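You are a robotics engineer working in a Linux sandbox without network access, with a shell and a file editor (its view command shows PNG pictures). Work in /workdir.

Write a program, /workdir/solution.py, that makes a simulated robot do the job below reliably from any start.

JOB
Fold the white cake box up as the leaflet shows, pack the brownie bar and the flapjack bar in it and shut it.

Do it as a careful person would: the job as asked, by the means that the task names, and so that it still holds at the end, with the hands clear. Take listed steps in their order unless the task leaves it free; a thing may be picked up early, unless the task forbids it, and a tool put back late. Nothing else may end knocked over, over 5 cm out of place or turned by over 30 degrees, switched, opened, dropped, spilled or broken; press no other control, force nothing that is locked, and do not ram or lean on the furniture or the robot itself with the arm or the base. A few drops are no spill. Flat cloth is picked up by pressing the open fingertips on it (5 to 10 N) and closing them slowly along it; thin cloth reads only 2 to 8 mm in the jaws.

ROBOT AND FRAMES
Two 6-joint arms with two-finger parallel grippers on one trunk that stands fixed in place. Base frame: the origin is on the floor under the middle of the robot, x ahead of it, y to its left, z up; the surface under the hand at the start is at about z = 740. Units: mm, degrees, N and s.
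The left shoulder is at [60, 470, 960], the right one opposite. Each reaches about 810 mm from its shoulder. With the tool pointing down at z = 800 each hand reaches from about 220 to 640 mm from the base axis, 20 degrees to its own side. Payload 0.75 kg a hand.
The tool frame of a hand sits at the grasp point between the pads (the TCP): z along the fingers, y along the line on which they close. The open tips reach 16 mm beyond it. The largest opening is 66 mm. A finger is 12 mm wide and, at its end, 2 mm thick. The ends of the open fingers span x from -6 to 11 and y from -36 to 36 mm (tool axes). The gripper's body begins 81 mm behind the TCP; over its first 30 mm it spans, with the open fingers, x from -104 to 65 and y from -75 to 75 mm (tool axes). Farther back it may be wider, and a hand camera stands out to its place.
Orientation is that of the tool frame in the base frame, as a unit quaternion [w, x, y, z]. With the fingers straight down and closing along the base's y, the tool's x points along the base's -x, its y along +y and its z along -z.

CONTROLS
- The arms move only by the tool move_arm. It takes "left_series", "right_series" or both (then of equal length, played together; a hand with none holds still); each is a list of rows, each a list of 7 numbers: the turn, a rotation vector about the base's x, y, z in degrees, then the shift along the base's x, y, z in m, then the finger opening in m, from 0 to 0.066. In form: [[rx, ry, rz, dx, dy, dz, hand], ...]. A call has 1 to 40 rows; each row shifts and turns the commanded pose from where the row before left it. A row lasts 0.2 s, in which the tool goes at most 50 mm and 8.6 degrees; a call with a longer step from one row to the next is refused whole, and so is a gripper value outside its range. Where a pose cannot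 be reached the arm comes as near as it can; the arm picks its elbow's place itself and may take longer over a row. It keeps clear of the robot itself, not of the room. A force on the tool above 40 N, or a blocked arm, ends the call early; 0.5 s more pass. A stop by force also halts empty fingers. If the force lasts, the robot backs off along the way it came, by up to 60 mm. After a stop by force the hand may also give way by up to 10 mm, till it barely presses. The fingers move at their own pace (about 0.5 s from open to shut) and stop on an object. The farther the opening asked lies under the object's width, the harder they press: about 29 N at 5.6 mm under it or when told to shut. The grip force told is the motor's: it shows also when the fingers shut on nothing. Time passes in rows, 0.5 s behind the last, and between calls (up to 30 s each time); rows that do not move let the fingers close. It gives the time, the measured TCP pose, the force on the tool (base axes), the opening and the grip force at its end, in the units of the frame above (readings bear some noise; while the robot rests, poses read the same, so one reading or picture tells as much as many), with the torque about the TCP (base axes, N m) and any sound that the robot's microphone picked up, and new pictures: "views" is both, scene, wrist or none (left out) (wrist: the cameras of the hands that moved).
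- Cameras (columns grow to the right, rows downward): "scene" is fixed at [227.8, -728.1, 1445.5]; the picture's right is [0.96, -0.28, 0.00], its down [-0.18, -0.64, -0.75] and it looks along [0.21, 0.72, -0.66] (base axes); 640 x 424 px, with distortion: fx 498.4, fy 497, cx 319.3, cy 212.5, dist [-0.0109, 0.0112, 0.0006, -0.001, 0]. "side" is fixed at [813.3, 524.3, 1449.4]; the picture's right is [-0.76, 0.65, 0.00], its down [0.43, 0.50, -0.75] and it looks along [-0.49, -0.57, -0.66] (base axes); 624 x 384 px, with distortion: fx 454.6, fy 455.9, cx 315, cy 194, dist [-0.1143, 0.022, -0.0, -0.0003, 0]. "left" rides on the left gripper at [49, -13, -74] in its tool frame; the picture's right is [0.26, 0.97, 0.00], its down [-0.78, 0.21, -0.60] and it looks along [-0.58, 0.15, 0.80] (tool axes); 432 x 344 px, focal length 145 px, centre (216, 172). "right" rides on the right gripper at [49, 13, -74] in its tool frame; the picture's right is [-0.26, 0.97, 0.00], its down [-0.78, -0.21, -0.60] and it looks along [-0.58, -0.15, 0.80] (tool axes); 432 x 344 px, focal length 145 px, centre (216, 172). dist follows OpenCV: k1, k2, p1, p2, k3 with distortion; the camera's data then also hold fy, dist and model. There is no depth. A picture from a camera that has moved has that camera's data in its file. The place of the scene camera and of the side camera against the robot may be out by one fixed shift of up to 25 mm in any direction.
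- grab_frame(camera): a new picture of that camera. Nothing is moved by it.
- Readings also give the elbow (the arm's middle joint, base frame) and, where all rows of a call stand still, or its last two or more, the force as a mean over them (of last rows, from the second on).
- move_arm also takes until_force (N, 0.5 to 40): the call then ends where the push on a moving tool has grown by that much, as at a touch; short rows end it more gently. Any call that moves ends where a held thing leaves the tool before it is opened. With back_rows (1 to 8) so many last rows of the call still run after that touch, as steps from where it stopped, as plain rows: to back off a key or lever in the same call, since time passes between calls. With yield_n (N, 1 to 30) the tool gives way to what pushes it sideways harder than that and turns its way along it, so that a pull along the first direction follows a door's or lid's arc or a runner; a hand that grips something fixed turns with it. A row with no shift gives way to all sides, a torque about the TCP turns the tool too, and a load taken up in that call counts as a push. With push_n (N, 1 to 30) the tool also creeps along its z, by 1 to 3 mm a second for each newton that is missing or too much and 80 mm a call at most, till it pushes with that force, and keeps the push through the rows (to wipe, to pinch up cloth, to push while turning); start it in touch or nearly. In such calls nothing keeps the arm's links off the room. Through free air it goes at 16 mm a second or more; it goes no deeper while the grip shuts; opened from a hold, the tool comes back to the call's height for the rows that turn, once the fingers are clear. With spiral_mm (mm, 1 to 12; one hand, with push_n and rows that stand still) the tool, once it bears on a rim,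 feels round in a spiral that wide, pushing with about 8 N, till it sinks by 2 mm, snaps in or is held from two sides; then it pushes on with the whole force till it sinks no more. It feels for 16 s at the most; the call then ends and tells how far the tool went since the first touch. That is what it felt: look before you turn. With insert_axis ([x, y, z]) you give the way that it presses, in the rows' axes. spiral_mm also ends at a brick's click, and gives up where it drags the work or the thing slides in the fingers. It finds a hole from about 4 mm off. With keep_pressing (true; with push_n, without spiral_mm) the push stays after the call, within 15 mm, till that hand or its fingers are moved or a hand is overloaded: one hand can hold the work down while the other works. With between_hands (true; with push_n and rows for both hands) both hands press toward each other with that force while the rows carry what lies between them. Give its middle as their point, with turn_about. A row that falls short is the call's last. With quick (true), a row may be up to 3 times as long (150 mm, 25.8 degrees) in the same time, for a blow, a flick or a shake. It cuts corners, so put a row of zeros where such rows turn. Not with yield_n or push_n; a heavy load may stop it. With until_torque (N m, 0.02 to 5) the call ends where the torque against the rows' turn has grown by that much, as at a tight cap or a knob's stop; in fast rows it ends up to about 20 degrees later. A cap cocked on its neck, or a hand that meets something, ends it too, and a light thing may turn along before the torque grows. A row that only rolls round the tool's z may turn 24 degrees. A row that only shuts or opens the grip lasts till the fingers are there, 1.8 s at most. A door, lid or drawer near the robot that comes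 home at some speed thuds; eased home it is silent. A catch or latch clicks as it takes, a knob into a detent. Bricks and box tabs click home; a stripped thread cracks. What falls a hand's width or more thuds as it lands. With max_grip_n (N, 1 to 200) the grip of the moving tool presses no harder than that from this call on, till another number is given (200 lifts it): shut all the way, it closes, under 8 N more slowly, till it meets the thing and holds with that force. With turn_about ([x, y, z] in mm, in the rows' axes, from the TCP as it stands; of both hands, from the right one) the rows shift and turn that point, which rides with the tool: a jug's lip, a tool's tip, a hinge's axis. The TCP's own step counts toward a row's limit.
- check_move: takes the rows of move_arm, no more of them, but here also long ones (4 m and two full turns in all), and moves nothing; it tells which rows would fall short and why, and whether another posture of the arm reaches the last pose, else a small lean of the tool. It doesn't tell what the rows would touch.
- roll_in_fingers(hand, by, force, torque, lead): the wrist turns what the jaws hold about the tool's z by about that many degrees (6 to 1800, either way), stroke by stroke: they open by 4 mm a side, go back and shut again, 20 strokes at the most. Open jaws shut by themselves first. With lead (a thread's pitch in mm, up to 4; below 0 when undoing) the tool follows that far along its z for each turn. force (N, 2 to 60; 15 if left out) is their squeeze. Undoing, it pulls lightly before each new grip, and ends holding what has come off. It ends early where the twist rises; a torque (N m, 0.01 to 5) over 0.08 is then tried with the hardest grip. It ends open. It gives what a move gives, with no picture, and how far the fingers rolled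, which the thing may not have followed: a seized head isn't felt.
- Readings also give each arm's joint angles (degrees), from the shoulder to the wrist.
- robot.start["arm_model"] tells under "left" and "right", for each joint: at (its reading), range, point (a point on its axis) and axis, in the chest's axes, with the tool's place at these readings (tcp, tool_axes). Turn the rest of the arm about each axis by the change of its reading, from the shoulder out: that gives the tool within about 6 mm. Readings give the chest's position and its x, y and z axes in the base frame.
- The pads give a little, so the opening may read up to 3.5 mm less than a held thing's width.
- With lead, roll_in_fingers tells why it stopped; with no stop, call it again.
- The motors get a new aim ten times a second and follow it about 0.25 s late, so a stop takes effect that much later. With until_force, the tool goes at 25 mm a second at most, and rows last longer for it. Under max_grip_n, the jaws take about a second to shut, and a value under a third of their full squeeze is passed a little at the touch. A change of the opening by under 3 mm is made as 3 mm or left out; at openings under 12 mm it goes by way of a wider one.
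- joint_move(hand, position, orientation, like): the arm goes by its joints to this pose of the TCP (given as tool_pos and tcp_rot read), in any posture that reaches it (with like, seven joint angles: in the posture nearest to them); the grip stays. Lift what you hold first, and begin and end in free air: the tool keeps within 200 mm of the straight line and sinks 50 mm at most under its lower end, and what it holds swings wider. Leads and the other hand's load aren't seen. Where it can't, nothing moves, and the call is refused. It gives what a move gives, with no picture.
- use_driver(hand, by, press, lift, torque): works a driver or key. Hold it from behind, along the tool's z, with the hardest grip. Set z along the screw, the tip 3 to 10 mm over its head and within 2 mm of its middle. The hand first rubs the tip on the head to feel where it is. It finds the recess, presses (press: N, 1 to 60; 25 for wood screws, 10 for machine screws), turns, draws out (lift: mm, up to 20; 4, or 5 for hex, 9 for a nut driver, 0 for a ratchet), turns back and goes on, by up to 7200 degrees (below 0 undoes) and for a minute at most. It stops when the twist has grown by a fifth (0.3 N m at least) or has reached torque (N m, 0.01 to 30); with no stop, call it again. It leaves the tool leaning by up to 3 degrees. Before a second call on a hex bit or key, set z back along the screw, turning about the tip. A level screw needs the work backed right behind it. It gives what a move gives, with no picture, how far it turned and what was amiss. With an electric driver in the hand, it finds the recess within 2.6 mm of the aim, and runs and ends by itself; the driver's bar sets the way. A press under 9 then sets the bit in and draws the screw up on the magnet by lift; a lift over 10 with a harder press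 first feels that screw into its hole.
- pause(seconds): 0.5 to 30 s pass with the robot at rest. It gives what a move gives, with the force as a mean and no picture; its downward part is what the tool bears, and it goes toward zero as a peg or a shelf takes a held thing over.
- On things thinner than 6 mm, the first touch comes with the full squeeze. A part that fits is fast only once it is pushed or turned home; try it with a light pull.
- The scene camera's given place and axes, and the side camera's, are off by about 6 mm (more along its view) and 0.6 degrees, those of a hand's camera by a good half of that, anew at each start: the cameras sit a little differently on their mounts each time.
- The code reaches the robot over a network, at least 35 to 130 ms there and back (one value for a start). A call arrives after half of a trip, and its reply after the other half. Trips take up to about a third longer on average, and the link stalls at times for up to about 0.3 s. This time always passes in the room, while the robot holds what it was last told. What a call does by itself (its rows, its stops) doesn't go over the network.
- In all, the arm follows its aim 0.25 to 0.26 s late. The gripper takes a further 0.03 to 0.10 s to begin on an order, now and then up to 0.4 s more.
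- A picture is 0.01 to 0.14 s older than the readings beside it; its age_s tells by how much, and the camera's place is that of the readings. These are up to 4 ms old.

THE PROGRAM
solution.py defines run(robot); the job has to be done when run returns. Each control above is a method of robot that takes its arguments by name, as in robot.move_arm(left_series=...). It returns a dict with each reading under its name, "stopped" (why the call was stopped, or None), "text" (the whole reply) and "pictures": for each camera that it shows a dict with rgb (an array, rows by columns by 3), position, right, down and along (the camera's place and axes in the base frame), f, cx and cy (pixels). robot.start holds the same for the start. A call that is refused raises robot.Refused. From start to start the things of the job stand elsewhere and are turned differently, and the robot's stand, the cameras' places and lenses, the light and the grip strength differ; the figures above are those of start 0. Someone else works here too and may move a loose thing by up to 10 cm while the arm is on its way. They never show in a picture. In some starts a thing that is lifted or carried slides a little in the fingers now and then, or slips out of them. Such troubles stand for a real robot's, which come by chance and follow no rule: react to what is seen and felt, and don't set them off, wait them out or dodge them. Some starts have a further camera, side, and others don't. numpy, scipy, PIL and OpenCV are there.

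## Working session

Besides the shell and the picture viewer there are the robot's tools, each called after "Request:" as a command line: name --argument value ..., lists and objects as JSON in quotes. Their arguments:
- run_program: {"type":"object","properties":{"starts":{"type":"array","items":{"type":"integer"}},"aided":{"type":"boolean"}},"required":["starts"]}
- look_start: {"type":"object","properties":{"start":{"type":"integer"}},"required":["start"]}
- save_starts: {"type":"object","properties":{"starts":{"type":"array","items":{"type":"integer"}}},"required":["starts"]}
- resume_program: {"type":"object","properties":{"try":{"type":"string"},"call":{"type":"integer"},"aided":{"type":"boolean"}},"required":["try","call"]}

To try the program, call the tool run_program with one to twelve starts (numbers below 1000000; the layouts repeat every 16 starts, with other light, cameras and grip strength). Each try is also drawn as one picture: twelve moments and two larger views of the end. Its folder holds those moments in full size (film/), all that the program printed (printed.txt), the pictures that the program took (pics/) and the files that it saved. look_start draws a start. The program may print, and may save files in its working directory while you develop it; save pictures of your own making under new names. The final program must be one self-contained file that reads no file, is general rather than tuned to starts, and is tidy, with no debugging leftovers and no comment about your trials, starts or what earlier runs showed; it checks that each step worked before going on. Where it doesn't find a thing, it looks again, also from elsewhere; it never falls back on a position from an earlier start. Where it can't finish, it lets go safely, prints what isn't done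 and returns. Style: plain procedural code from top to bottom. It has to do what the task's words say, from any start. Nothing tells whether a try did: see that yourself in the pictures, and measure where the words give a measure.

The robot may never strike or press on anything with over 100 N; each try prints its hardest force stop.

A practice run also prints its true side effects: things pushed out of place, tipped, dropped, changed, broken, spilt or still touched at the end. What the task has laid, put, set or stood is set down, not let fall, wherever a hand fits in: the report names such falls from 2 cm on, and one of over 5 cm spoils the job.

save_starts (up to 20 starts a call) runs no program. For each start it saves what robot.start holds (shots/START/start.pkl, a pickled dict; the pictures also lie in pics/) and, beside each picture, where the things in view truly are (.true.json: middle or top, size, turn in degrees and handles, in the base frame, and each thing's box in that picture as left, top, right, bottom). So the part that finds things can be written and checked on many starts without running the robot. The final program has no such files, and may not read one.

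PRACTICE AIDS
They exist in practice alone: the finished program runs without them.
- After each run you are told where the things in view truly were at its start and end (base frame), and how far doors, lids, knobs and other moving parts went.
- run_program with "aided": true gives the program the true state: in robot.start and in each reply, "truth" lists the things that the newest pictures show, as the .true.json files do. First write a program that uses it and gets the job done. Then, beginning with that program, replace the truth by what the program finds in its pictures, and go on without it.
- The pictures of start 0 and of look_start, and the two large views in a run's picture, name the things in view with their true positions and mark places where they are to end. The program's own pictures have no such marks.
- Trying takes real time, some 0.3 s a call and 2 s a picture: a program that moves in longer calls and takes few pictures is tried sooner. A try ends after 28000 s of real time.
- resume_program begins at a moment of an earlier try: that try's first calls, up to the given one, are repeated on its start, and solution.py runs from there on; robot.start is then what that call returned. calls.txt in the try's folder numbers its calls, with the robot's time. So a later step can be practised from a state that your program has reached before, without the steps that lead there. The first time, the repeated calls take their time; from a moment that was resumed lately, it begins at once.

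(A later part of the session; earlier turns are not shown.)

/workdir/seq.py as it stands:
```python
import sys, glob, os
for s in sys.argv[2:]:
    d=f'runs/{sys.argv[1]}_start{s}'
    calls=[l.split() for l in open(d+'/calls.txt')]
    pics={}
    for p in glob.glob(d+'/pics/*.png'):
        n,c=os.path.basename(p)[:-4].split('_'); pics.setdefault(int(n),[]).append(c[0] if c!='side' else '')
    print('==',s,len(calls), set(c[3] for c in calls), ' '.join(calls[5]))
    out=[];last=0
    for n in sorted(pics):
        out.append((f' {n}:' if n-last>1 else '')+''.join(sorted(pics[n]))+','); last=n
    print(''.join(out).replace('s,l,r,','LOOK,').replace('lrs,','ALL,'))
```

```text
truly, parts that move: white cake box back wall turns from 90 (shut) to 0 (open) degrees: -0 at the start, -1.6 to 90.6 on the way, 87.6 at the end; white cake box left back ear turns from 90 (shut) to 0 (open) degrees: 0 at the start, -67.7 to 156.3 on the way, 90.6 at the end; white cake box right back ear turns from 90 (shut) to 0 (open) degrees: 0 at the start, -64.8 to 158.6 on the way, 90.3 at the end; white cake box left side turns from 90 (shut) to 0 (open) degrees: -0 at the start, -0 to 157.7 on the way, 90 at the end; white cake box lid turns from 90 (shut) to 0 (open) degrees: 0 at the start, -0.6 to 91.1 on the way, 91.1 at the end; white cake box right side turns from 90 (shut) to 0 (open) degrees: -0 at the start, -0 to 156.7 on the way, 91 at the end; white cake box left lid wing turns from 90 (shut) to 0 (open) degrees: 0 at the start, 0 to 162.2 on the way, 96.2 at the end; white cake box right front ear turns from 90 (shut) to 0 (open) degrees: -0 at the start, -64.8 to 149.5 on the way, 89.6 at the end
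The box is folded, packed and shut.

start 1015: the program ran to its end; ended at 1180 s after 575 calls; force stops 0; side effects: none; picture: runs/151_start1015/film.png
truly, at the start (base frame, mm): white cake box middle [342.0, -123.0, 741.0], turned -152.0 degrees; brownie bar middle [281.0, 207.0, 749.0], turned -78.0 degrees; white cake box inside top [343.0, -125.0, 743.0], turned -152.0 degrees; flapjack bar middle [452.0, 204.0, 749.0], turned 167.0 degrees; white cake box right side middle [246.0, -173.0, 741.0], turned to -0.0 degrees (shut 90.0, open 0.0); white cake box front wall middle [289.0, -23.0, 741.0], turned to -0.0 degrees (shut 90.0, open 0.0); white cake box right front ear middle [194.0, -73.0, 741.0], turned to -0.0 degrees (shut 90.0, open 0.0); white cake box wall top middle [276.0, 4.0, 741.0], turned to -0.0 degrees (shut 90.0, open 0.0); white cake box inner wall middle [262.0, 30.0, 741.0], turned to -0.0 degrees (shut 90.0, open 0.0); white cake box left front ear middle [386.0, 27.0, 741.0], turned to -0.0 degrees (shut 90.0, open 0.0); white cake box left side middle [438.0, -73.0, 741.0], turned to -0.0 degrees (shut 90.0, open 0.0); white cake box back wall middle [394.0, -223.0, 741.0], turned to -0.0 degrees (shut 90.0, open 0.0); white cake box right back ear middle [298.0, -273.0, 741.0], turned to 0.0 degrees (shut 90.0, open 0.0); white cake box left back ear middle [490.0, -173.0, 741.0], turned to 0.0 degrees (shut 90.0, open 0.0); white cake box lid middle [444.0, -319.0, 741.0], turned to 0.0 degrees (shut 90.0, open 0.0); white cake box right lid wing middle [359.0, -367.0, 741.0], turned to 0.0 degrees (shut 90.0, open 0.0)
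truly, at the end (base frame, mm): white cake box middle [387.0, 111.0, 741.0], turned -179.0 degrees; brownie bar middle [386.0, 131.0, 752.0], turned -88.0 degrees; white cake box inside top [387.0, 109.0, 743.0], turned -179.0 degrees; flapjack bar middle [389.0, 69.0, 752.0], turned 92.0 degrees; white cake box wall top middle [386.0, 194.0, 794.0], turned to 93.9 degrees (shut 90.0, open 0.0); white cake box front wall middle [386.0, 198.0, 768.0], turned to 89.5 degrees (shut 90.0, open 0.0); white cake box inner wall middle [386.0, 191.0, 768.0], turned to 86.6 degrees (shut 90.0, open 0.0); white cake box lid flap middle [386.0, 186.0, 772.0], turned to 86.0 degrees (shut 90.0, open 0.0); white cake box left front ear middle [438.0, 195.0, 768.0], turned to 89.6 degrees (shut 90.0, open 0.0); white cake box lid middle [387.0, 104.0, 794.0], turned to 92.5 degrees (shut 90.0, open 0.0); white cake box right lid wing middle [312.0, 106.0, 774.0], turned to 96.1 degrees (shut 90.0, open 0.0); white cake box right side middle [306.0, 109.0, 768.0], turned to 91.0 degrees (shut 90.0, open 0.0); white cake box left lid wing middle [463.0, 108.0, 774.0], turned to 94.8 degrees (shut 90.0, open 0.0); white cake box left side middle [469.0, 112.0, 768.0], turned to 89.8 degrees (shut 90.0, open 0.0); white cake box right back ear middle [337.0, 26.0, 767.0], turned to 89.5 degrees (shut 90.0, open 0.0); white cake box back wall middle [389.0, 23.0, 768.0], turned to 87.6 degrees (shut 90.0, open 0.0)
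truly, parts that move: white cake box right side turns from 90 (shut) to 0 (open) degrees: -0 at the start, -0 to 157.6 on the way, 91 at the end; white cake box front wall turns from 90 (shut) to 0 (open) degrees: -0 at the start, -0.1 to 90.5 on the way, 89.5 at the end; white cake box right front ear turns from 90 (shut) to 0 (open) degrees: -0 at the start, -67.7 to 148.1 on the way, 89.6 at the end; white cake box wall top turns from 90 (shut) to 0 (open) degrees: -0 at the start, -0 to 95 on the way, 93.9 at the end; white cake box inner wall turns from 90 (shut) to 0 (open) degrees: -0 at the start, -0 to 116 on the way, 86.6 at the end; white cake box left front ear turns from 90 (shut) to 0 (open) degrees: -0 at the start, -53.8 to 150.7 on the way, 89.6 at the end; white cake box left side turns from 90 (shut) to 0 (open) degrees: -0 at the start, -0 to 153.6 on the way, 89.8 at the end; white cake box back wall turns from 90 (shut) to 0 (open) degrees: -0 at the start, -1.8 to 90.6 on the way, 87.6 at the end
The box is folded, packed and shut.

start 1016: the program ran to its end; ended at 1171 s after 584 calls; force stops 0; side effects: none; picture: runs/151_start1016/film.png
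truly, at the start (base frame, mm): white cake box middle [388.0, -192.0, 741.0], turned -165.0 degrees; brownie bar middle [341.0, 130.0, 749.0], turned 17.0 degrees; white cake box inside top [388.0, -194.0, 743.0], turned -165.0 degrees; flapjack bar middle [462.0, 174.0, 749.0], turned 159.0 degrees; white cake box front wall middle [359.0, -82.0, 741.0], turned to -0.0 degrees (shut 90.0, open 0.0); white cake box right side middle [283.0, -219.0, 741.0], turned to -0.0 degrees (shut 90.0, open 0.0); white cake box left side middle [493.0, -165.0, 741.0], turned to -0.0 degrees (shut 90.0, open 0.0); white cake box wall top middle [352.0, -53.0, 741.0], turned to -0.0 degrees (shut 90.0, open 0.0); white cake box back wall middle [416.0, -302.0, 741.0], turned to -0.0 degrees (shut 90.0, open 0.0); white cake box right front ear middle [255.0, -110.0, 741.0], turned to -0.0 degrees (shut 90.0, open 0.0); white cake box inner wall middle [344.0, -25.0, 741.0], turned to -0.0 degrees (shut 90.0, open 0.0); white cake box left front ear middle [464.0, -56.0, 741.0], turned to -0.0 degrees (shut 90.0, open 0.0); white cake box right back ear middle [312.0, -328.0, 741.0], turned to 0.0 degrees (shut 90.0, open 0.0); white cake box left back ear middle [521.0, -274.0, 741.0], turned to 0.0 degrees (shut 90.0, open 0.0); white cake box lid middle [444.0, -406.0, 741.0], turned to 0.0 degrees (shut 90.0, open 0.0); white cake box right lid wing middle [350.0, -434.0, 741.0], turned to 0.0 degrees (shut 90.0, open 0.0)
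truly, at the end (base frame, mm): white cake box middle [393.0, 118.0, 741.0], turned 179.0 degrees; brownie bar middle [393.0, 137.0, 752.0], turned 89.0 degrees; white cake box inside top [393.0, 116.0, 743.0], turned 179.0 degrees; flapjack bar middle [393.0, 75.0, 752.0], turned 89.0 degrees; white cake box wall top middle [395.0, 201.0, 795.0], turned to 89.3 degrees (shut 90.0, open 0.0); white cake box right front ear middle [343.0, 202.0, 768.0], turned to 89.6 degrees (shut 90.0, open 0.0); white cake box front wall middle [395.0, 205.0, 768.0], turned to 89.5 degrees (shut 90.0, open 0.0); white cake box lid flap middle [394.0, 193.0, 777.0], turned to 88.7 degrees (shut 90.0, open 0.0); white cake box inner wall middle [394.0, 198.0, 768.0], turned to 90.0 degrees (shut 90.0, open 0.0); white cake box left front ear middle [446.0, 200.0, 767.0], turned to 89.6 degrees (shut 90.0, open 0.0); white cake box lid middle [393.0, 111.0, 797.0], turned to 90.8 degrees (shut 90.0, open 0.0); white cake box right lid wing middle [317.0, 116.0, 776.0], turned to 93.2 degrees (shut 90.0, open 0.0); white cake box right side middle [312.0, 120.0, 768.0], turned to 90.6 degrees (shut 90.0, open 0.0); white cake box left lid wing middle [470.0, 113.0, 776.0], turned to 89.0 degrees (shut 90.0, open 0.0); white cake box left side middle [474.0, 116.0, 768.0], turned to 91.3 degrees (shut 90.0, open 0.0); white cake box right back ear middle [339.0, 37.0, 768.0], turned to 91.7 degrees (shut 90.0, open 0.0)
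truly, parts that move: white cake box front wall turns from 90 (shut) to 0 (open) degrees: -0 at the start, -0.1 to 90.6 on the way, 89.5 at the end; white cake box right side turns from 90 (shut) to 0 (open) degrees: -0 at the start, -0 to 158.5 on the way, 90.6 at the end; white cake box left side turns from 90 (shut) to 0 (open) degrees: -0 at the start, -0 to 159.4 on the way, 91.3 at the end; white cake box wall top turns from 90 (shut) to 0 (open) degrees: -0 at the start, -0 to 94.3 on the way, 89.3 at the end; white cake box back wall turns from 90 (shut) to 0 (open) degrees: -0 at the start, -1.6 to 90.6 on the way, 87.7 at the end; white cake box right front ear turns from 90 (shut) to 0 (open) degrees: -0 at the start, -70.6 to 150.3 on the way, 89.6 at the end; white cake box inner wall turns from 90 (shut) to 0 (open) degrees: -0 at the start, -0 to 129.6 on the way, 90 at the end; white cake box left front ear turns from 90 (shut) to 0 (open) degrees: -0 at the start, -73.3 to 151.3 on the way, 89.6 at the end
The box is folded, packed and shut.

start 1017: the program ran to its end; ended at 1177 s after 572 calls; force stops 0; side effects: none; picture: runs/151_start1017/film.png
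truly, at the start (base frame, mm): white cake box middle [292.0, -20.0, 741.0], turned -151.0 degrees; brownie bar middle [293.0, 217.0, 749.0], turned 57.0 degrees; white cake box inside top [293.0, -22.0, 743.0], turned -151.0 degrees; flapjack bar middle [421.0, 198.0, 749.0], turned 5.0 degrees; white cake box left front ear middle [330.0, 131.0, 741.0], turned to -0.0 degrees (shut 90.0, open 0.0); white cake box back wall middle [347.0, -119.0, 741.0], turned to -0.0 degrees (shut 90.0, open 0.0); white cake box right side middle [198.0, -73.0, 741.0], turned to -0.0 degrees (shut 90.0, open 0.0); white cake box right back ear middle [253.0, -171.0, 741.0], turned to 0.0 degrees (shut 90.0, open 0.0); white cake box left side middle [386.0, 33.0, 741.0], turned to -0.0 degrees (shut 90.0, open 0.0); white cake box inner wall middle [207.0, 130.0, 741.0], turned to -0.0 degrees (shut 90.0, open 0.0); white cake box wall top middle [221.0, 105.0, 741.0], turned to -0.0 degrees (shut 90.0, open 0.0); white cake box front wall middle [236.0, 79.0, 741.0], turned to -0.0 degrees (shut 90.0, open 0.0); white cake box left back ear middle [441.0, -65.0, 741.0], turned to 0.0 degrees (shut 90.0, open 0.0); white cake box lid middle [401.0, -213.0, 741.0], turned to 0.0 degrees (shut 90.0, open 0.0); white cake box right lid wing middle [317.0, -264.0, 741.0], turned to 0.0 degrees (shut 90.0, open 0.0); white cake box left lid wing middle [487.0, -168.0, 741.0], turned to 0.0 degrees (shut 90.0, open 0.0)
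truly, at the end (base frame, mm): white cake box middle [402.0, 102.0, 741.0], turned -180.0 degrees; brownie bar middle [401.0, 122.0, 752.0], turned 88.0 degrees; white cake box inside top [402.0, 101.0, 743.0], turned -180.0 degrees; flapjack bar middle [403.0, 60.0, 752.0], turned -90.0 degrees; white cake box wall top middle [402.0, 186.0, 794.0], turned to 93.2 degrees (shut 90.0, open 0.0); white cake box front wall middle [402.0, 189.0, 768.0], turned to 89.5 degrees (shut 90.0, open 0.0); white cake box inner wall middle [402.0, 183.0, 768.0], turned to 87.3 degrees (shut 90.0, open 0.0); white cake box lid flap middle [402.0, 178.0, 771.0], turned to 85.8 degrees (shut 90.0, open 0.0); white cake box left front ear middle [453.0, 186.0, 768.0], turned to 89.6 degrees (shut 90.0, open 0.0); white cake box lid middle [402.0, 95.0, 794.0], turned to 92.7 degrees (shut 90.0, open 0.0); white cake box right lid wing middle [326.0, 98.0, 773.0], turned to 94.6 degrees (shut 90.0, open 0.0); white cake box right side middle [320.0, 102.0, 768.0], turned to 89.7 degrees (shut 90.0, open 0.0); white cake box left lid wing middle [477.0, 99.0, 773.0], turned to 95.9 degrees (shut 90.0, open 0.0); white cake box left side middle [483.0, 103.0, 768.0], turned to 91.0 degrees (shut 90.0, open 0.0); leaflet middle [679.0, -228.0, 873.0], turned -98.0 degrees; white cake box right back ear middle [350.0, 19.0, 768.0], turned to 89.5 degrees (shut 90.0, open 0.0)
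truly, parts that move: white cake box left front ear turns from 90 (shut) to 0 (open) degrees: -0 at the start, -62.6 to 149.8 on the way, 89.6 at the end; white cake box back wall turns from 90 (shut) to 0 (open) degrees: -0 at the start, -0.8 to 90.6 on the way, 87.7 at the end; white cake box right side turns from 90 (shut) to 0 (open) degrees: -0 at the start, -0 to 150 on the way, 89.7 at the end; white cake box right back ear turns from 90 (shut) to 0 (open) degrees: 0 at the start, -41.2 to 157.3 on the way, 89.5 at the end; white cake box left side turns from 90 (shut) to 0 (open) degrees: -0 at the start, -0 to 156.2 on the way, 91 at the end; white cake box inner wall turns from 90 (shut) to 0 (open) degrees: -0 at the start, -0 to 112.8 on the way, 87.3 at the end; white cake box wall top turns from 90 (shut) to 0 (open) degrees: -0 at the start, -0.1 to 95 on the way, 93.2 at the end; white cake box front wall turns from 90 (shut) to 0 (open) degrees: -0 at the start, -0.1 to 90.5 on the way, 89.5 at the end
The box is folded, packed and shut.

start 1018: the program ran to its end; ended at 586 s after 316 calls; force stops 1, the hardest at 48 N; side effects: cake box is still touched; picture: runs/151_start1018/film.png
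truly, at the start (base frame, mm): white cake box middle [425.0, -81.0, 741.0], turned 176.0 degrees; brownie bar middle [322.0, 174.0, 749.0], turned -9.0 degrees; white cake box inside top [425.0, -83.0, 743.0], turned 176.0 degrees; flapjack bar middle [457.0, 212.0, 749.0], turned -56.0 degrees; white cake box inner wall middle [439.0, 91.0, 741.0], turned to -0.0 degrees (shut 90.0, open 0.0); white cake box wall top middle [436.0, 61.0, 741.0], turned to -0.0 degrees (shut 90.0, open 0.0); white cake box right front ear middle [326.0, 39.0, 741.0], turned to -0.0 degrees (shut 90.0, open 0.0); white cake box front wall middle [434.0, 32.0, 741.0], turned to -0.0 degrees (shut 90.0, open 0.0); white cake box right side middle [317.0, -73.0, 741.0], turned to -0.0 degrees (shut 90.0, open 0.0); white cake box right back ear middle [309.0, -185.0, 741.0], turned to 0.0 degrees (shut 90.0, open 0.0); white cake box left front ear middle [542.0, 23.0, 741.0], turned to -0.0 degrees (shut 90.0, open 0.0); white cake box back wall middle [417.0, -194.0, 741.0], turned to -0.0 degrees (shut 90.0, open 0.0); white cake box right lid wing middle [311.0, -298.0, 741.0], turned to 0.0 degrees (shut 90.0, open 0.0); white cake box left side middle [533.0, -90.0, 741.0], turned to -0.0 degrees (shut 90.0, open 0.0); white cake box lid middle [408.0, -302.0, 741.0], turned to 0.0 degrees (shut 90.0, open 0.0); white cake box left back ear middle [524.0, -202.0, 741.0], turned to 0.0 degrees (shut 90.0, open 0.0)
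truly, at the end (base frame, mm): white cake box middle [245.0, -277.0, 817.0], turned -97.0 degrees; brownie bar middle [433.0, 326.0, 749.0], turned 90.0 degrees; white cake box inside top [247.0, -277.0, 818.0], turned -97.0 degrees; flapjack bar middle [551.0, 308.0, 749.0], turned -91.0 degrees; white cake box right back ear middle [348.0, -368.0, 821.0], turned to 22.3 degrees (shut 90.0, open 0.0); white cake box right side middle [240.0, -365.0, 845.0], turned to 75.4 degrees (shut 90.0, open 0.0); white cake box back wall middle [354.0, -292.0, 791.0], turned to 0.7 degrees (shut 90.0, open 0.0); white cake box left back ear middle [336.0, -235.0, 823.0], turned to 94.3 degrees (shut 90.0, open 0.0); white cake box left side middle [262.0, -196.0, 841.0], turned to 89.3 degrees (shut 90.0, open 0.0); white cake box right lid wing middle [450.0, -403.0, 771.0], turned to 0.2 degrees (shut 90.0, open 0.0); white cake box lid middle [459.0, -305.0, 768.0], turned to 1.1 degrees (shut 90.0, open 0.0); white cake box right front ear middle [132.0, -364.0, 867.0], turned to -27.7 degrees (shut 90.0, open 0.0); white cake box front wall middle [136.0, -262.0, 844.0], turned to -0.3 degrees (shut 90.0, open 0.0); white cake box left lid wing middle [474.0, -209.0, 765.0], turned to 0.1 degrees (shut 90.0, open 0.0); white cake box wall top middle [107.0, -259.0, 851.0], turned to 0.9 degrees (shut 90.0, open 0.0); white cake box left front ear middle [161.0, -165.0, 865.0], turned to -36.3 degrees (shut 90.0, open 0.0)
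truly, parts that move: white cake box inner wall turns from 90 (shut) to 0 (open) degrees: -0 at the start, -0 to 1 on the way, 1 at the end; white cake box wall top turns from 90 (shut) to 0 (open) degrees: -0 at the start, -0 to 1.4 on the way, 0.9 at the end; white cake box right front ear turns from 90 (shut) to 0 (open) degrees: -0 at the start, -68 to -0 on the way, -27.7 at the end; white cake box front wall turns from 90 (shut) to 0 (open) degrees: -0 at the start, -0.3 to 1.9 on the way, -0.3 at the end; white cake box right side turns from 90 (shut) to 0 (open) degrees: -0 at the start, -0 to 157.7 on the way, 75.4 at the end; white cake box right back ear turns from 90 (shut) to 0 (open) degrees: 0 at the start, -68 to 52.1 on the way, 22.3 at the end; white cake box left front ear turns from 90 (shut) to 0 (open) degrees: -0 at the start, -69.4 to -0 on the way, -36.3 at the end; white cake box back wall turns from 90 (shut) to 0 (open) degrees: -0 at the start, -7.9 to 2.1 on the way, 0.7 at the end
Cut short in fold_ear: stopped in row 15 (right hand): the force on the tool passed its limit at 48 N (the readings are from after the stop); the commanded pose is now the measured one
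Cut short in fold_ear: the box isn't where it was
Cut short in fold_ear: the left hand can't reach [412. -19. 755.]
Cut short in fold_ear: the left hand can't reach [ 205. -189.  861.]
Cut short in fold_ear: the left hand can't reach [ 204. -188.  861.]
Cut short in fold_ear: the left hand can't reach [ 204. -189.  861.]
Cut short in fold_ear: the left hand can't reach [ 170. -176.  861.]
Cut short in fold_ear: the left hand can't reach [ 162. -173.  861.]
Cut short in fold_ear: the left hand can't reach [ 132. -152.  861.]
Cut short in fold_ear: the left hand can't reach [ 145. -175.  861.]
Cut short in fold_ear: the left hand can't reach [ 146. -173.  861.]
Cut short in fold_ear: the left hand can't reach [ 146. -173.  861.]
Not done: folding its ears in, raising its front wall, locking its inner wall, raising its back wall, folding the lid's wings and flap, packing the brownie bar, packing the flapjack bar, shutting the box.

start 1019: the program ran to its end; ended at 1198 s after 580 calls; force stops 0; side effects: none; picture: runs/151_start1019/film.png
truly, at the start (base frame, mm): white cake box middle [358.0, -59.0, 741.0], turned 158.0 degrees; brownie bar middle [312.0, 265.0, 749.0], turned 131.0 degrees; white cake box inside top [358.0, -61.0, 743.0], turned 158.0 degrees; flapjack bar middle [596.0, 224.0, 749.0], turned 161.0 degrees; white cake box inner wall middle [424.0, 100.0, 741.0], turned to -0.0 degrees (shut 90.0, open 0.0); white cake box right front ear middle [301.0, 86.0, 741.0], turned to -0.0 degrees (shut 90.0, open 0.0); white cake box wall top middle [413.0, 73.0, 741.0], turned to -0.0 degrees (shut 90.0, open 0.0); white cake box right side middle [258.0, -18.0, 741.0], turned to -0.0 degrees (shut 90.0, open 0.0);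 white cake box right back ear middle [216.0, -122.0, 741.0], turned to 0.0 degrees (shut 90.0, open 0.0); white cake box back wall middle [315.0, -164.0, 741.0], turned to -0.0 degrees (shut 90.0, open 0.0); white cake box front wall middle [402.0, 45.0, 741.0], turned to -0.0 degrees (shut 90.0, open 0.0); white cake box left side middle [459.0, -101.0, 741.0], turned to -0.0 degrees (shut 90.0, open 0.0); white cake box left back ear middle [416.0, -205.0, 741.0], turned to 0.0 degrees (shut 90.0, open 0.0); white cake box right lid wing middle [183.0, -230.0, 741.0], turned to 0.0 degrees (shut 90.0, open 0.0); white cake box lid middle [274.0, -264.0, 741.0], turned to -0.0 degrees (shut 90.0, open 0.0); white cake box left front ear middle [501.0, 3.0, 741.0], turned to -0.0 degrees (shut 90.0, open 0.0)
truly, at the end (base frame, mm): white cake box middle [404.0, 106.0, 741.0], turned 179.0 degrees; brownie bar middle [404.0, 126.0, 752.0], turned 89.0 degrees; white cake box inside top [404.0, 104.0, 743.0], turned 179.0 degrees; flapjack bar middle [403.0, 65.0, 752.0], turned 89.0 degrees; white cake box wall top middle [405.0, 190.0, 794.0], turned to 93.4 degrees (shut 90.0, open 0.0); white cake box right front ear middle [353.0, 190.0, 767.0], turned to 89.6 degrees (shut 90.0, open 0.0); white cake box front wall middle [405.0, 193.0, 768.0], turned to 89.5 degrees (shut 90.0, open 0.0); white cake box inner wall middle [405.0, 186.0, 768.0], turned to 87.1 degrees (shut 90.0, open 0.0); white cake box lid flap middle [405.0, 182.0, 772.0], turned to 86.1 degrees (shut 90.0, open 0.0); white cake box left front ear middle [457.0, 189.0, 768.0], turned to 89.6 degrees (shut 90.0, open 0.0); white cake box lid middle [404.0, 99.0, 794.0], turned to 92.4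 degrees (shut 90.0, open 0.0); white cake box right lid wing middle [328.0, 104.0, 774.0], turned to 93.3 degrees (shut 90.0, open 0.0); white cake box right side middle [323.0, 107.0, 768.0], turned to 91.3 degrees (shut 90.0, open 0.0); white cake box left lid wing middle [478.0, 101.0, 774.0], turned to 96.6 degrees (shut 90.0, open 0.0); white cake box left side middle [485.0, 105.0, 768.0], turned to 90.8 degrees (shut 90.0, open 0.0); white cake box right back ear middle [351.0, 24.0, 767.0], turned to 89.9 degrees (shut 90.0, open 0.0)
truly, parts that move: white cake box inner wall turns from 90 (shut) to 0 (open) degrees: -0 at the start, -0 to 115 on the way, 87.1 at the end; white cake box right front ear turns from 90 (shut) to 0 (open) degrees: -0 at the start, -61.1 to 149.3 on the way, 89.6 at the end; white cake box wall top turns from 90 (shut) to 0 (open) degrees: -0 at the start, -0 to 95 on the way, 93.4 at the end; white cake box right side turns from 90 (shut) to 0 (open) degrees: -0 at the start, -0 to 155.5 on the way, 91.3 at the end; white cake box right back ear turns from 90 (shut) to 0 (open) degrees: 0 at the start, -61 to 158.4 on the way, 89.9 at the end; white cake box back wall turns from 90 (shut) to 0 (open) degrees: -0 at the start, -1.7 to 90.6 on the way, 87.6 at the end; white cake box front wall turns from 90 (shut) to 0 (open) degrees: -0 at the start, -0.1 to 90.5 on the way, 89.5 at the end; white cake box left side turns from 90 (shut) to 0 (open) degrees: -0 at the start, -0 to 155.9 on the way, 90.8 at the end
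The box is folded, packed and shut.

start 1020: the program ran to its end; ended at 1174 s after 579 calls; force stops 0; side effects: none; picture: runs/151_start1020/film.png
truly, at the start (base frame, mm): white cake box middle [343.0, -166.0, 741.0], turned 160.0 degrees; brownie bar middle [322.0, 100.0, 749.0], turned -9.0 degrees; white cake box inside top [342.0, -167.0, 743.0], turned 160.0 degrees; flapjack bar middle [525.0, 177.0, 749.0], turned 114.0 degrees; white cake box inner wall middle [402.0, -3.0, 741.0], turned to -0.0 degrees (shut 90.0, open 0.0); white cake box wall top middle [392.0, -31.0, 741.0], turned to -0.0 degrees (shut 90.0, open 0.0); white cake box front wall middle [382.0, -59.0, 741.0], turned to -0.0 degrees (shut 90.0, open 0.0); white cake box right front ear middle [280.0, -23.0, 741.0], turned to -0.0 degrees (shut 90.0, open 0.0); white cake box back wall middle [304.0, -272.0, 741.0], turned to -0.0 degrees (shut 90.0, open 0.0); white cake box left side middle [445.0, -203.0, 741.0], turned to -0.0 degrees (shut 90.0, open 0.0); white cake box left back ear middle [406.0, -308.0, 741.0], turned to 0.0 degrees (shut 90.0, open 0.0); white cake box left front ear middle [483.0, -97.0, 741.0], turned to -0.0 degrees (shut 90.0, open 0.0); white cake box right side middle [241.0, -129.0, 741.0], turned to -0.0 degrees (shut 90.0, open 0.0); white cake box right back ear middle [203.0, -234.0, 741.0], turned to 0.0 degrees (shut 90.0, open 0.0); white cake box lid middle [267.0, -374.0, 741.0], turned to 0.0 degrees (shut 90.0, open 0.0); white cake box left lid wing middle [358.0, -410.0, 741.0], turned to 0.0 degrees (shut 90.0, open 0.0)
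truly, at the end (base frame, mm): white cake box middle [389.0, 102.0, 741.0], turned 180.0 degrees; brownie bar middle [389.0, 127.0, 752.0], turned 90.0 degrees; white cake box inside top [389.0, 100.0, 743.0], turned 180.0 degrees; flapjack bar middle [389.0, 62.0, 752.0], turned 90.0 degrees; white cake box wall top middle [389.0, 185.0, 795.0], turned to 90.2 degrees (shut 90.0, open 0.0); white cake box right front ear middle [337.0, 186.0, 768.0], turned to 89.6 degrees (shut 90.0, open 0.0); white cake box front wall middle [389.0, 189.0, 768.0], turned to 89.5 degrees (shut 90.0, open 0.0); white cake box lid flap middle [389.0, 177.0, 774.0], turned to 88.3 degrees (shut 90.0, open 0.0); white cake box inner wall middle [389.0, 182.0, 768.0], turned to 89.0 degrees (shut 90.0, open 0.0); white cake box left front ear middle [441.0, 185.0, 768.0], turned to 89.6 degrees (shut 90.0, open 0.0); white cake box lid middle [389.0, 95.0, 795.0], turned to 91.4 degrees (shut 90.0, open 0.0); white cake box right lid wing middle [313.0, 99.0, 775.0], turned to 93.4 degrees (shut 90.0, open 0.0); white cake box right side middle [307.0, 102.0, 768.0], turned to 90.6 degrees (shut 90.0, open 0.0); white cake box left lid wing middle [464.0, 99.0, 775.0], turned to 95.9 degrees (shut 90.0, open 0.0); white cake box left side middle [470.0, 102.0, 768.0], turned to 89.8 degrees (shut 90.0, open 0.0); white cake box right back ear middle [336.0, 21.0, 768.0], turned to 93.8 degrees (shut 90.0, open 0.0)
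truly, parts that move: white cake box inner wall turns from 90 (shut) to 0 (open) degrees: -0 at the start, -0 to 123.5 on the way, 89 at the end; white cake box wall top turns from 90 (shut) to 0 (open) degrees: -0 at the start, -0 to 95 on the way, 90.2 at the end; white cake box front wall turns from 90 (shut) to 0 (open) degrees: -0 at the start, -0.1 to 90.5 on the way, 89.5 at the end; white cake box right front ear turns from 90 (shut) to 0 (open) degrees: -0 at the start, -62.6 to 149.4 on the way, 89.6 at the end; white cake box back wall turns from 90 (shut) to 0 (open) degrees: -0 at the start, -1.7 to 90.6 on the way, 88 at the end; white cake box left side turns from 90 (shut) to 0 (open) degrees: -0 at the start, -0 to 156.4 on the way, 89.8 at the end; white cake box left back ear turns from 90 (shut) to 0 (open) degrees: 0 at the start, -63.2 to 159 on the way, 93.2 at the end; white cake box left front ear turns from 90 (shut) to 0 (open) degrees: -0 at the start, -63.3 to 150.1 on the way, 89.6 at the end
The box is folded, packed and shut.

start 1021: the program ran to its end; ended at 1222 s after 589 calls; force stops 0; side effects: none; picture: runs/151_start1021/film.png
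truly, at the start (base frame, mm): white cake box middle [364.0, -102.0, 742.0], turned 156.0 degrees; brownie bar middle [355.0, 180.0, 749.0], turned 138.0 degrees; white cake box inside top [363.0, -104.0, 743.0], turned 156.0 degrees; flapjack bar middle [493.0, 163.0, 749.0], turned 89.0 degrees; white cake box inner wall middle [433.0, 56.0, 742.0], turned to 0.0 degrees (shut 90.0, open 0.0); white cake box right side middle [264.0, -59.0, 742.0], turned to 0.0 degrees (shut 90.0, open 0.0); white cake box back wall middle [318.0, -206.0, 742.0], turned to -0.0 degrees (shut 90.0, open 0.0); white cake box wall top middle [421.0, 29.0, 742.0], turned to 0.0 degrees (shut 90.0, open 0.0); white cake box right front ear middle [309.0, 44.0, 742.0], turned to -0.0 degrees (shut 90.0, open 0.0); white cake box right back ear middle [220.0, -162.0, 742.0], turned to 0.0 degrees (shut 90.0, open 0.0); white cake box left side middle [463.0, -145.0, 742.0], turned to -0.0 degrees (shut 90.0, open 0.0); white cake box front wall middle [409.0, 2.0, 742.0], turned to -0.0 degrees (shut 90.0, open 0.0); white cake box left back ear middle [418.0, -248.0, 742.0], turned to 0.0 degrees (shut 90.0, open 0.0); white cake box left front ear middle [508.0, -42.0, 742.0], turned to 0.0 degrees (shut 90.0, open 0.0); white cake box lid middle [275.0, -305.0, 741.0], turned to 0.0 degrees (shut 90.0, open 0.0); white cake box right lid wing middle [184.0, -269.0, 742.0], turned to 0.0 degrees (shut 90.0, open 0.0)
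truly, at the end (base frame, mm): white cake box middle [394.0, 113.0, 741.0], turned -180.0 degrees; brownie bar middle [392.0, 132.0, 752.0], turned 91.0 degrees; white cake box inside top [394.0, 111.0, 743.0], turned -180.0 degrees; flapjack bar middle [393.0, 73.0, 752.0], turned 91.0 degrees; white cake box wall top middle [393.0, 196.0, 794.0], turned to 90.6 degrees (shut 90.0, open 0.0); white cake box right front ear middle [342.0, 196.0, 768.0], turned to 89.6 degrees (shut 90.0, open 0.0); white cake box front wall middle [393.0, 200.0, 768.0], turned to 89.5 degrees (shut 90.0, open 0.0); white cake box lid flap middle [394.0, 188.0, 775.0], turned to 88.3 degrees (shut 90.0, open 0.0); white cake box inner wall middle [394.0, 193.0, 768.0], turned to 88.7 degrees (shut 90.0, open 0.0); white cake box left front ear middle [445.0, 196.0, 768.0], turned to 89.6 degrees (shut 90.0, open 0.0); white cake box lid middle [394.0, 106.0, 796.0], turned to 91.4 degrees (shut 90.0, open 0.0); white cake box right lid wing middle [318.0, 109.0, 775.0], turned to 94.7 degrees (shut 90.0, open 0.0); white cake box right side middle [312.0, 113.0, 768.0], turned to 90.6 degrees (shut 90.0, open 0.0); white cake box left lid wing middle [470.0, 110.0, 775.0], turned to 93.2 degrees (shut 90.0, open 0.0); white cake box left side middle [475.0, 113.0, 768.0], turned to 90.7 degrees (shut 90.0, open 0.0); white cake box right back ear middle [342.0, 31.0, 768.0], turned to 92.6 degrees (shut 90.0, open 0.0)
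truly, parts that move: white cake box inner wall turns from 90 (shut) to 0 (open) degrees: 0 at the start, 0 to 136.6 on the way, 88.7 at the end; white cake box right side turns from 90 (shut) to 0 (open) degrees: 0 at the start, 0 to 157.8 on the way, 90.6 at the end; white cake box back wall turns from 90 (shut) to 0 (open) degrees: -0 at the start, -1.7 to 90.6 on the way, 87.8 at the end; white cake box wall top turns from 90 (shut) to 0 (open) degrees: 0 at the start, 0 to 95 on the way, 90.6 at the end; white cake box right front ear turns from 90 (shut) to 0 (open) degrees: -0 at the start, -68.4 to 149.3 on the way, 89.6 at the end; white cake box right back ear turns from 90 (shut) to 0 (open) degrees: 0 at the start, -68.4 to 156.6 on the way, 92.6 at the end; white cake box left side turns from 90 (shut) to 0 (open) degrees: -0 at the start, -0 to 159.1 on the way, 90.7 at the end; white cake box front wall turns from 90 (shut) to 0 (open) degrees: -0 at the start, -0.1 to 90.6 on the way, 89.5 at the end
The box is folded, packed and shut.

start 1022: the program ran to its end; ended at 1146 s after 576 calls; force stops 0; side effects: none; picture: runs/151_start1022/film.png
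truly, at the start (base frame, mm): white cake box middle [395.0, -107.0, 741.0], turned 160.0 degrees; brownie bar middle [366.0, 159.0, 749.0], turned 84.0 degrees; white cake box inside top [395.0, -108.0, 743.0], turned 160.0 degrees; flapjack bar middle [521.0, 205.0, 749.0], turned -58.0 degrees; white cake box right side middle [294.0, -69.0, 741.0], turned to -0.0 degrees (shut 90.0, open 0.0); white cake box back wall middle [356.0, -213.0, 741.0], turned to -0.0 degrees (shut 90.0, open 0.0); white cake box right back ear middle [255.0, -175.0, 741.0], turned to 0.0 degrees (shut 90.0, open 0.0); white cake box front wall middle [435.0, 0.0, 741.0], turned to -0.0 degrees (shut 90.0, open 0.0); white cake box right front ear middle [333.0, 36.0, 741.0], turned to -0.0 degrees (shut 90.0, open 0.0); white cake box left side middle [497.0, -144.0, 741.0], turned to -0.0 degrees (shut 90.0, open 0.0); white cake box wall top middle [445.0, 28.0, 741.0], turned to -0.0 degrees (shut 90.0, open 0.0); white cake box left back ear middle [458.0, -250.0, 741.0], turned to 0.0 degrees (shut 90.0, open 0.0); white cake box inner wall middle [455.0, 55.0, 741.0], turned to -0.0 degrees (shut 90.0, open 0.0); white cake box lid middle [319.0, -314.0, 741.0], turned to 0.0 degrees (shut 90.0, open 0.0); white cake box right lid wing middle [226.0, -283.0, 741.0], turned to 0.0 degrees (shut 90.0, open 0.0); white cake box left front ear middle [536.0, -39.0, 741.0], turned to -0.0 degrees (shut 90.0, open 0.0)
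truly, at the end (base frame, mm): white cake box middle [395.0, 101.0, 741.0], turned -180.0 degrees; brownie bar middle [397.0, 120.0, 752.0], turned 91.0 degrees; white cake box inside top [395.0, 99.0, 743.0], turned -180.0 degrees; flapjack bar middle [395.0, 56.0, 752.0], turned -89.0 degrees; white cake box wall top middle [395.0, 184.0, 795.0], turned to 90.3 degrees (shut 90.0, open 0.0); white cake box right front ear middle [342.0, 184.0, 768.0], turned to 89.6 degrees (shut 90.0, open 0.0); white cake box front wall middle [395.0, 188.0, 768.0], turned to 89.5 degrees (shut 90.0, open 0.0); white cake box inner wall middle [395.0, 181.0, 768.0], turned to 89.7 degrees (shut 90.0, open 0.0); white cake box lid flap middle [395.0, 176.0, 773.0], turned to 86.6 degrees (shut 90.0, open 0.0); white cake box left front ear middle [446.0, 184.0, 767.0], turned to 89.6 degrees (shut 90.0, open 0.0); white cake box lid middle [395.0, 94.0, 794.0], turned to 92.3 degrees (shut 90.0, open 0.0); white cake box right lid wing middle [318.0, 97.0, 774.0], turned to 90.9 degrees (shut 90.0, open 0.0); white cake box right side middle [313.0, 100.0, 768.0], turned to 89.8 degrees (shut 90.0, open 0.0); white cake box left lid wing middle [470.0, 97.0, 774.0], turned to 95.1 degrees (shut 90.0, open 0.0); white cake box left side middle [476.0, 101.0, 768.0], turned to 91.0 degrees (shut 90.0, open 0.0); white cake box right back ear middle [343.0, 17.0, 768.0], turned to 89.5 degrees (shut 90.0, open 0.0)
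truly, parts that move: white cake box right side turns from 90 (shut) to 0 (open) degrees: -0 at the start, -0 to 152.9 on the way, 89.8 at the end; white cake box back wall turns from 90 (shut) to 0 (open) degrees: -0 at the start, -1.4 to 90.6 on the way, 87.6 at the end; white cake box right back ear turns from 90 (shut) to 0 (open) degrees: 0 at the start, -52.1 to 157.9 on the way, 89.5 at the end; white cake box front wall turns from 90 (shut) to 0 (open) degrees: -0 at the start, -0.1 to 90.6 on the way, 89.5 at the end; white cake box right front ear turns from 90 (shut) to 0 (open) degrees: -0 at the start, -52.1 to 150.1 on the way, 89.6 at the end; white cake box left side turns from 90 (shut) to 0 (open) degrees: -0 at the start, -0 to 159 on the way, 91 at the end; white cake box wall top turns from 90 (shut) to 0 (open) degrees: -0 at the start, -0 to 95 on the way, 90.3 at the end; white cake box left back ear turns from 90 (shut) to 0 (open) degrees: 0 at the start, -71.9 to 158.2 on the way, 89.5 at the end
The box is folded, packed and shut.

start 1023: the program ran to its end; ended at 1234 s after 591 calls; force stops 0; side effects: none; picture: runs/151_start1023/film.png
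truly, at the start (base frame, mm): white cake box middle [448.0, -91.0, 741.0], turned -178.0 degrees; brownie bar middle [321.0, 173.0, 749.0], turned -9.0 degrees; white cake box inside top [448.0, -93.0, 743.0], turned -178.0 degrees; flapjack bar middle [585.0, 151.0, 749.0], turned -30.0 degrees; white cake box inner wall middle [442.0, 81.0, 741.0], turned to -0.0 degrees (shut 90.0, open 0.0); white cake box right side middle [340.0, -95.0, 741.0], turned to -0.0 degrees (shut 90.0, open 0.0); white cake box wall top middle [443.0, 52.0, 741.0], turned to -0.0 degrees (shut 90.0, open 0.0); white cake box front wall middle [444.0, 22.0, 741.0], turned to -0.0 degrees (shut 90.0, open 0.0); white cake box right front ear middle [336.0, 17.0, 741.0], turned to -0.0 degrees (shut 90.0, open 0.0); white cake box right back ear middle [344.0, -208.0, 741.0], turned to 0.0 degrees (shut 90.0, open 0.0); white cake box back wall middle [452.0, -205.0, 741.0], turned to -0.0 degrees (shut 90.0, open 0.0); white cake box left front ear middle [552.0, 25.0, 741.0], turned to -0.0 degrees (shut 90.0, open 0.0); white cake box left side middle [556.0, -88.0, 741.0], turned to -0.0 degrees (shut 90.0, open 0.0); white cake box right lid wing middle [359.0, -319.0, 741.0], turned to 0.0 degrees (shut 90.0, open 0.0); white cake box left back ear middle [560.0, -200.0, 741.0], turned to 0.0 degrees (shut 90.0, open 0.0); white cake box lid middle [456.0, -313.0, 741.0], turned to 0.0 degrees (shut 90.0, open 0.0)
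truly, at the end (base frame, mm): white cake box middle [391.0, 112.0, 741.0], turned 179.0 degrees; brownie bar middle [388.0, 134.0, 752.0], turned 89.0 degrees; white cake box inside top [391.0, 110.0, 743.0], turned 179.0 degrees; white cake box wall top middle [392.0, 195.0, 794.0], turned to 91.1 degrees (shut 90.0, open 0.0); white cake box right front ear middle [341.0, 196.0, 768.0], turned to 89.6 degrees (shut 90.0, open 0.0); white cake box front wall middle [392.0, 198.0, 768.0], turned to 89.5 degrees (shut 90.0, open 0.0); white cake box lid flap middle [392.0, 187.0, 773.0], turned to 87.9 degrees (shut 90.0, open 0.0); white cake box inner wall middle [392.0, 191.0, 768.0], turned to 88.1 degrees (shut 90.0, open 0.0); white cake box lid middle [391.0, 105.0, 795.0], turned to 91.9 degrees (shut 90.0, open 0.0); white cake box right lid wing middle [316.0, 109.0, 774.0], turned to 96.1 degrees (shut 90.0, open 0.0); white cake box right side middle [310.0, 113.0, 768.0], turned to 90.8 degrees (shut 90.0, open 0.0); white cake box left lid wing middle [466.0, 107.0, 774.0], turned to 95.0 degrees (shut 90.0, open 0.0); white cake box left side middle [472.0, 110.0, 768.0], turned to 90.8 degrees (shut 90.0, open 0.0); white cake box right back ear middle [338.0, 31.0, 768.0], turned to 93.0 degrees (shut 90.0, open 0.0); white cake box back wall middle [389.0, 24.0, 768.0], turned to 87.9 degrees (shut 90.0, open 0.0); white cake box left back ear middle [441.0, 29.0, 768.0], turned to 92.9 degrees (shut 90.0, open 0.0)
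truly, parts that move: white cake box inner wall turns from 90 (shut) to 0 (open) degrees: -0 at the start, -0 to 130.5 on the way, 88.1 at the end; white cake box right side turns from 90 (shut) to 0 (open) degrees: -0 at the start, -0 to 158.9 on the way, 90.8 at the end; white cake box wall top turns from 90 (shut) to 0 (open) degrees: -0 at the start, -0.1 to 95 on the way, 91.1 at the end; white cake box front wall turns from 90 (shut) to 0 (open) degrees: -0 at the start, -0.1 to 90.6 on the way, 89.5 at the end; white cake box right front ear turns from 90 (shut) to 0 (open) degrees: -0 at the start, -71.5 to 149 on the way, 89.6 at the end; white cake box right back ear turns from 90 (shut) to 0 (open) degrees: 0 at the start, -71.7 to 157.4 on the way, 93 at the end; white cake box back wall turns from 90 (shut) to 0 (open) degrees: -0 at the start, -1.5 to 90.6 on the way, 87.9 at the end; white cake box left front ear turns from 90 (shut) to 0 (open) degrees: -0 at the start, -72.4 to 152.7 on the way, 89.6 at the end
Cut short in bring_blank: stopped in row 28 (left hand): the held thing left the tool; the commanded pose is now the measured one
The box is folded, packed and shut.
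```

```bash
cd /workdir; ls; python3 endview.py 151; python3 seq.py 151 1018 | head -80
```

```text
CAL.pkl
__pycache__
b.sh
b2.sh
ba.py
cal.py
calfix.py
core.py
d.sh
d1.py
d2.py
d2o.py
d3.py
d4.py
d5.py
d6.py
d7.py
dev.py
dev2.py
dr.py
dry.py
endview.py
exp
exp_lift.py
exp_lift2.py
exp_lift3.py
exp_lift4.py
exp_lift5.py
exp_lift6.py
final_149.py
fit0.py
fits.pkl
geo.py
half.npy
job1.py
job2.py
job2_old.py
job3.py
job3_old.py
job3_pre.py
job4.py
job5.py
kin.py
lay.py
lay2.py
leaf.py
lg.py
lg2.py
lib0.py
mk.sh
mont.py
off.py
out.sh
pickposes.py
pics
plot.py
poses.pkl
rect.py
runs
s2.sh
seq.py
shots
show.sh
solution.py
src
src_068
src_076
src_087
src_101
src_118
src_125
src_142
src_149
st.py
start0
sum.sh
t1.py
t10.py
t11.py
t12.py
t13.py
t14.py
t15.py
t16.py
t17.py
t18.py
t19.py
t2.py
t20.py
t21.py
t22.py
t23.py
t24.py
t25.py
t26.py
t27.py
t28.py
t29.py
t3.py
t30.py
t31.py
t32.py
t33.py
t5.py
t6.py
t7.py
t8.py
t9.py
tips.py
tipsdev.py
tl.py
tl2.py
tl3.py
top.py
trk.py
trk2.py
trk3.py
trk4.py
v
vis.py
vis_old.py
== 1018 316 {'grab_frame', 'move_arm', 'pause'} 6 31.6 s move_arm
ALL,ALL,l,l, 5:l, 7:l,l, 10:l,r, 13:r, 15:r, 17:r,r, 20:r,ALL,l, 26:l, 38:ALL,l,l, 44:l, 55:ALL,l,l, 60:LOOK, 66:LOOK, 75:LOOK,ALL,l,l,l, 83:l,l, 86:l,l,l,l, 91:l,r,r, 95:r,r,r, 99:r,r,r,r, 104:r,ALL,l,l, 112:LOOK, 129:LOOK, 142:LOOK, 146:LOOK, 164:LOOK,LOOK, 178:LOOK, 184:LOOK, 194:LOOK, 202:r, 205:LOOK, 216:LOOK, 220:LOOK, 229:LOOK, 234:LOOK, 249:LOOK, 259:LOOK, 269:LOOK, 279:LOOK, 289:LOOK, 299:LOOK, 309:LOOK, 319:LOOK, 329:LOOK, 339:LOOK,
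```

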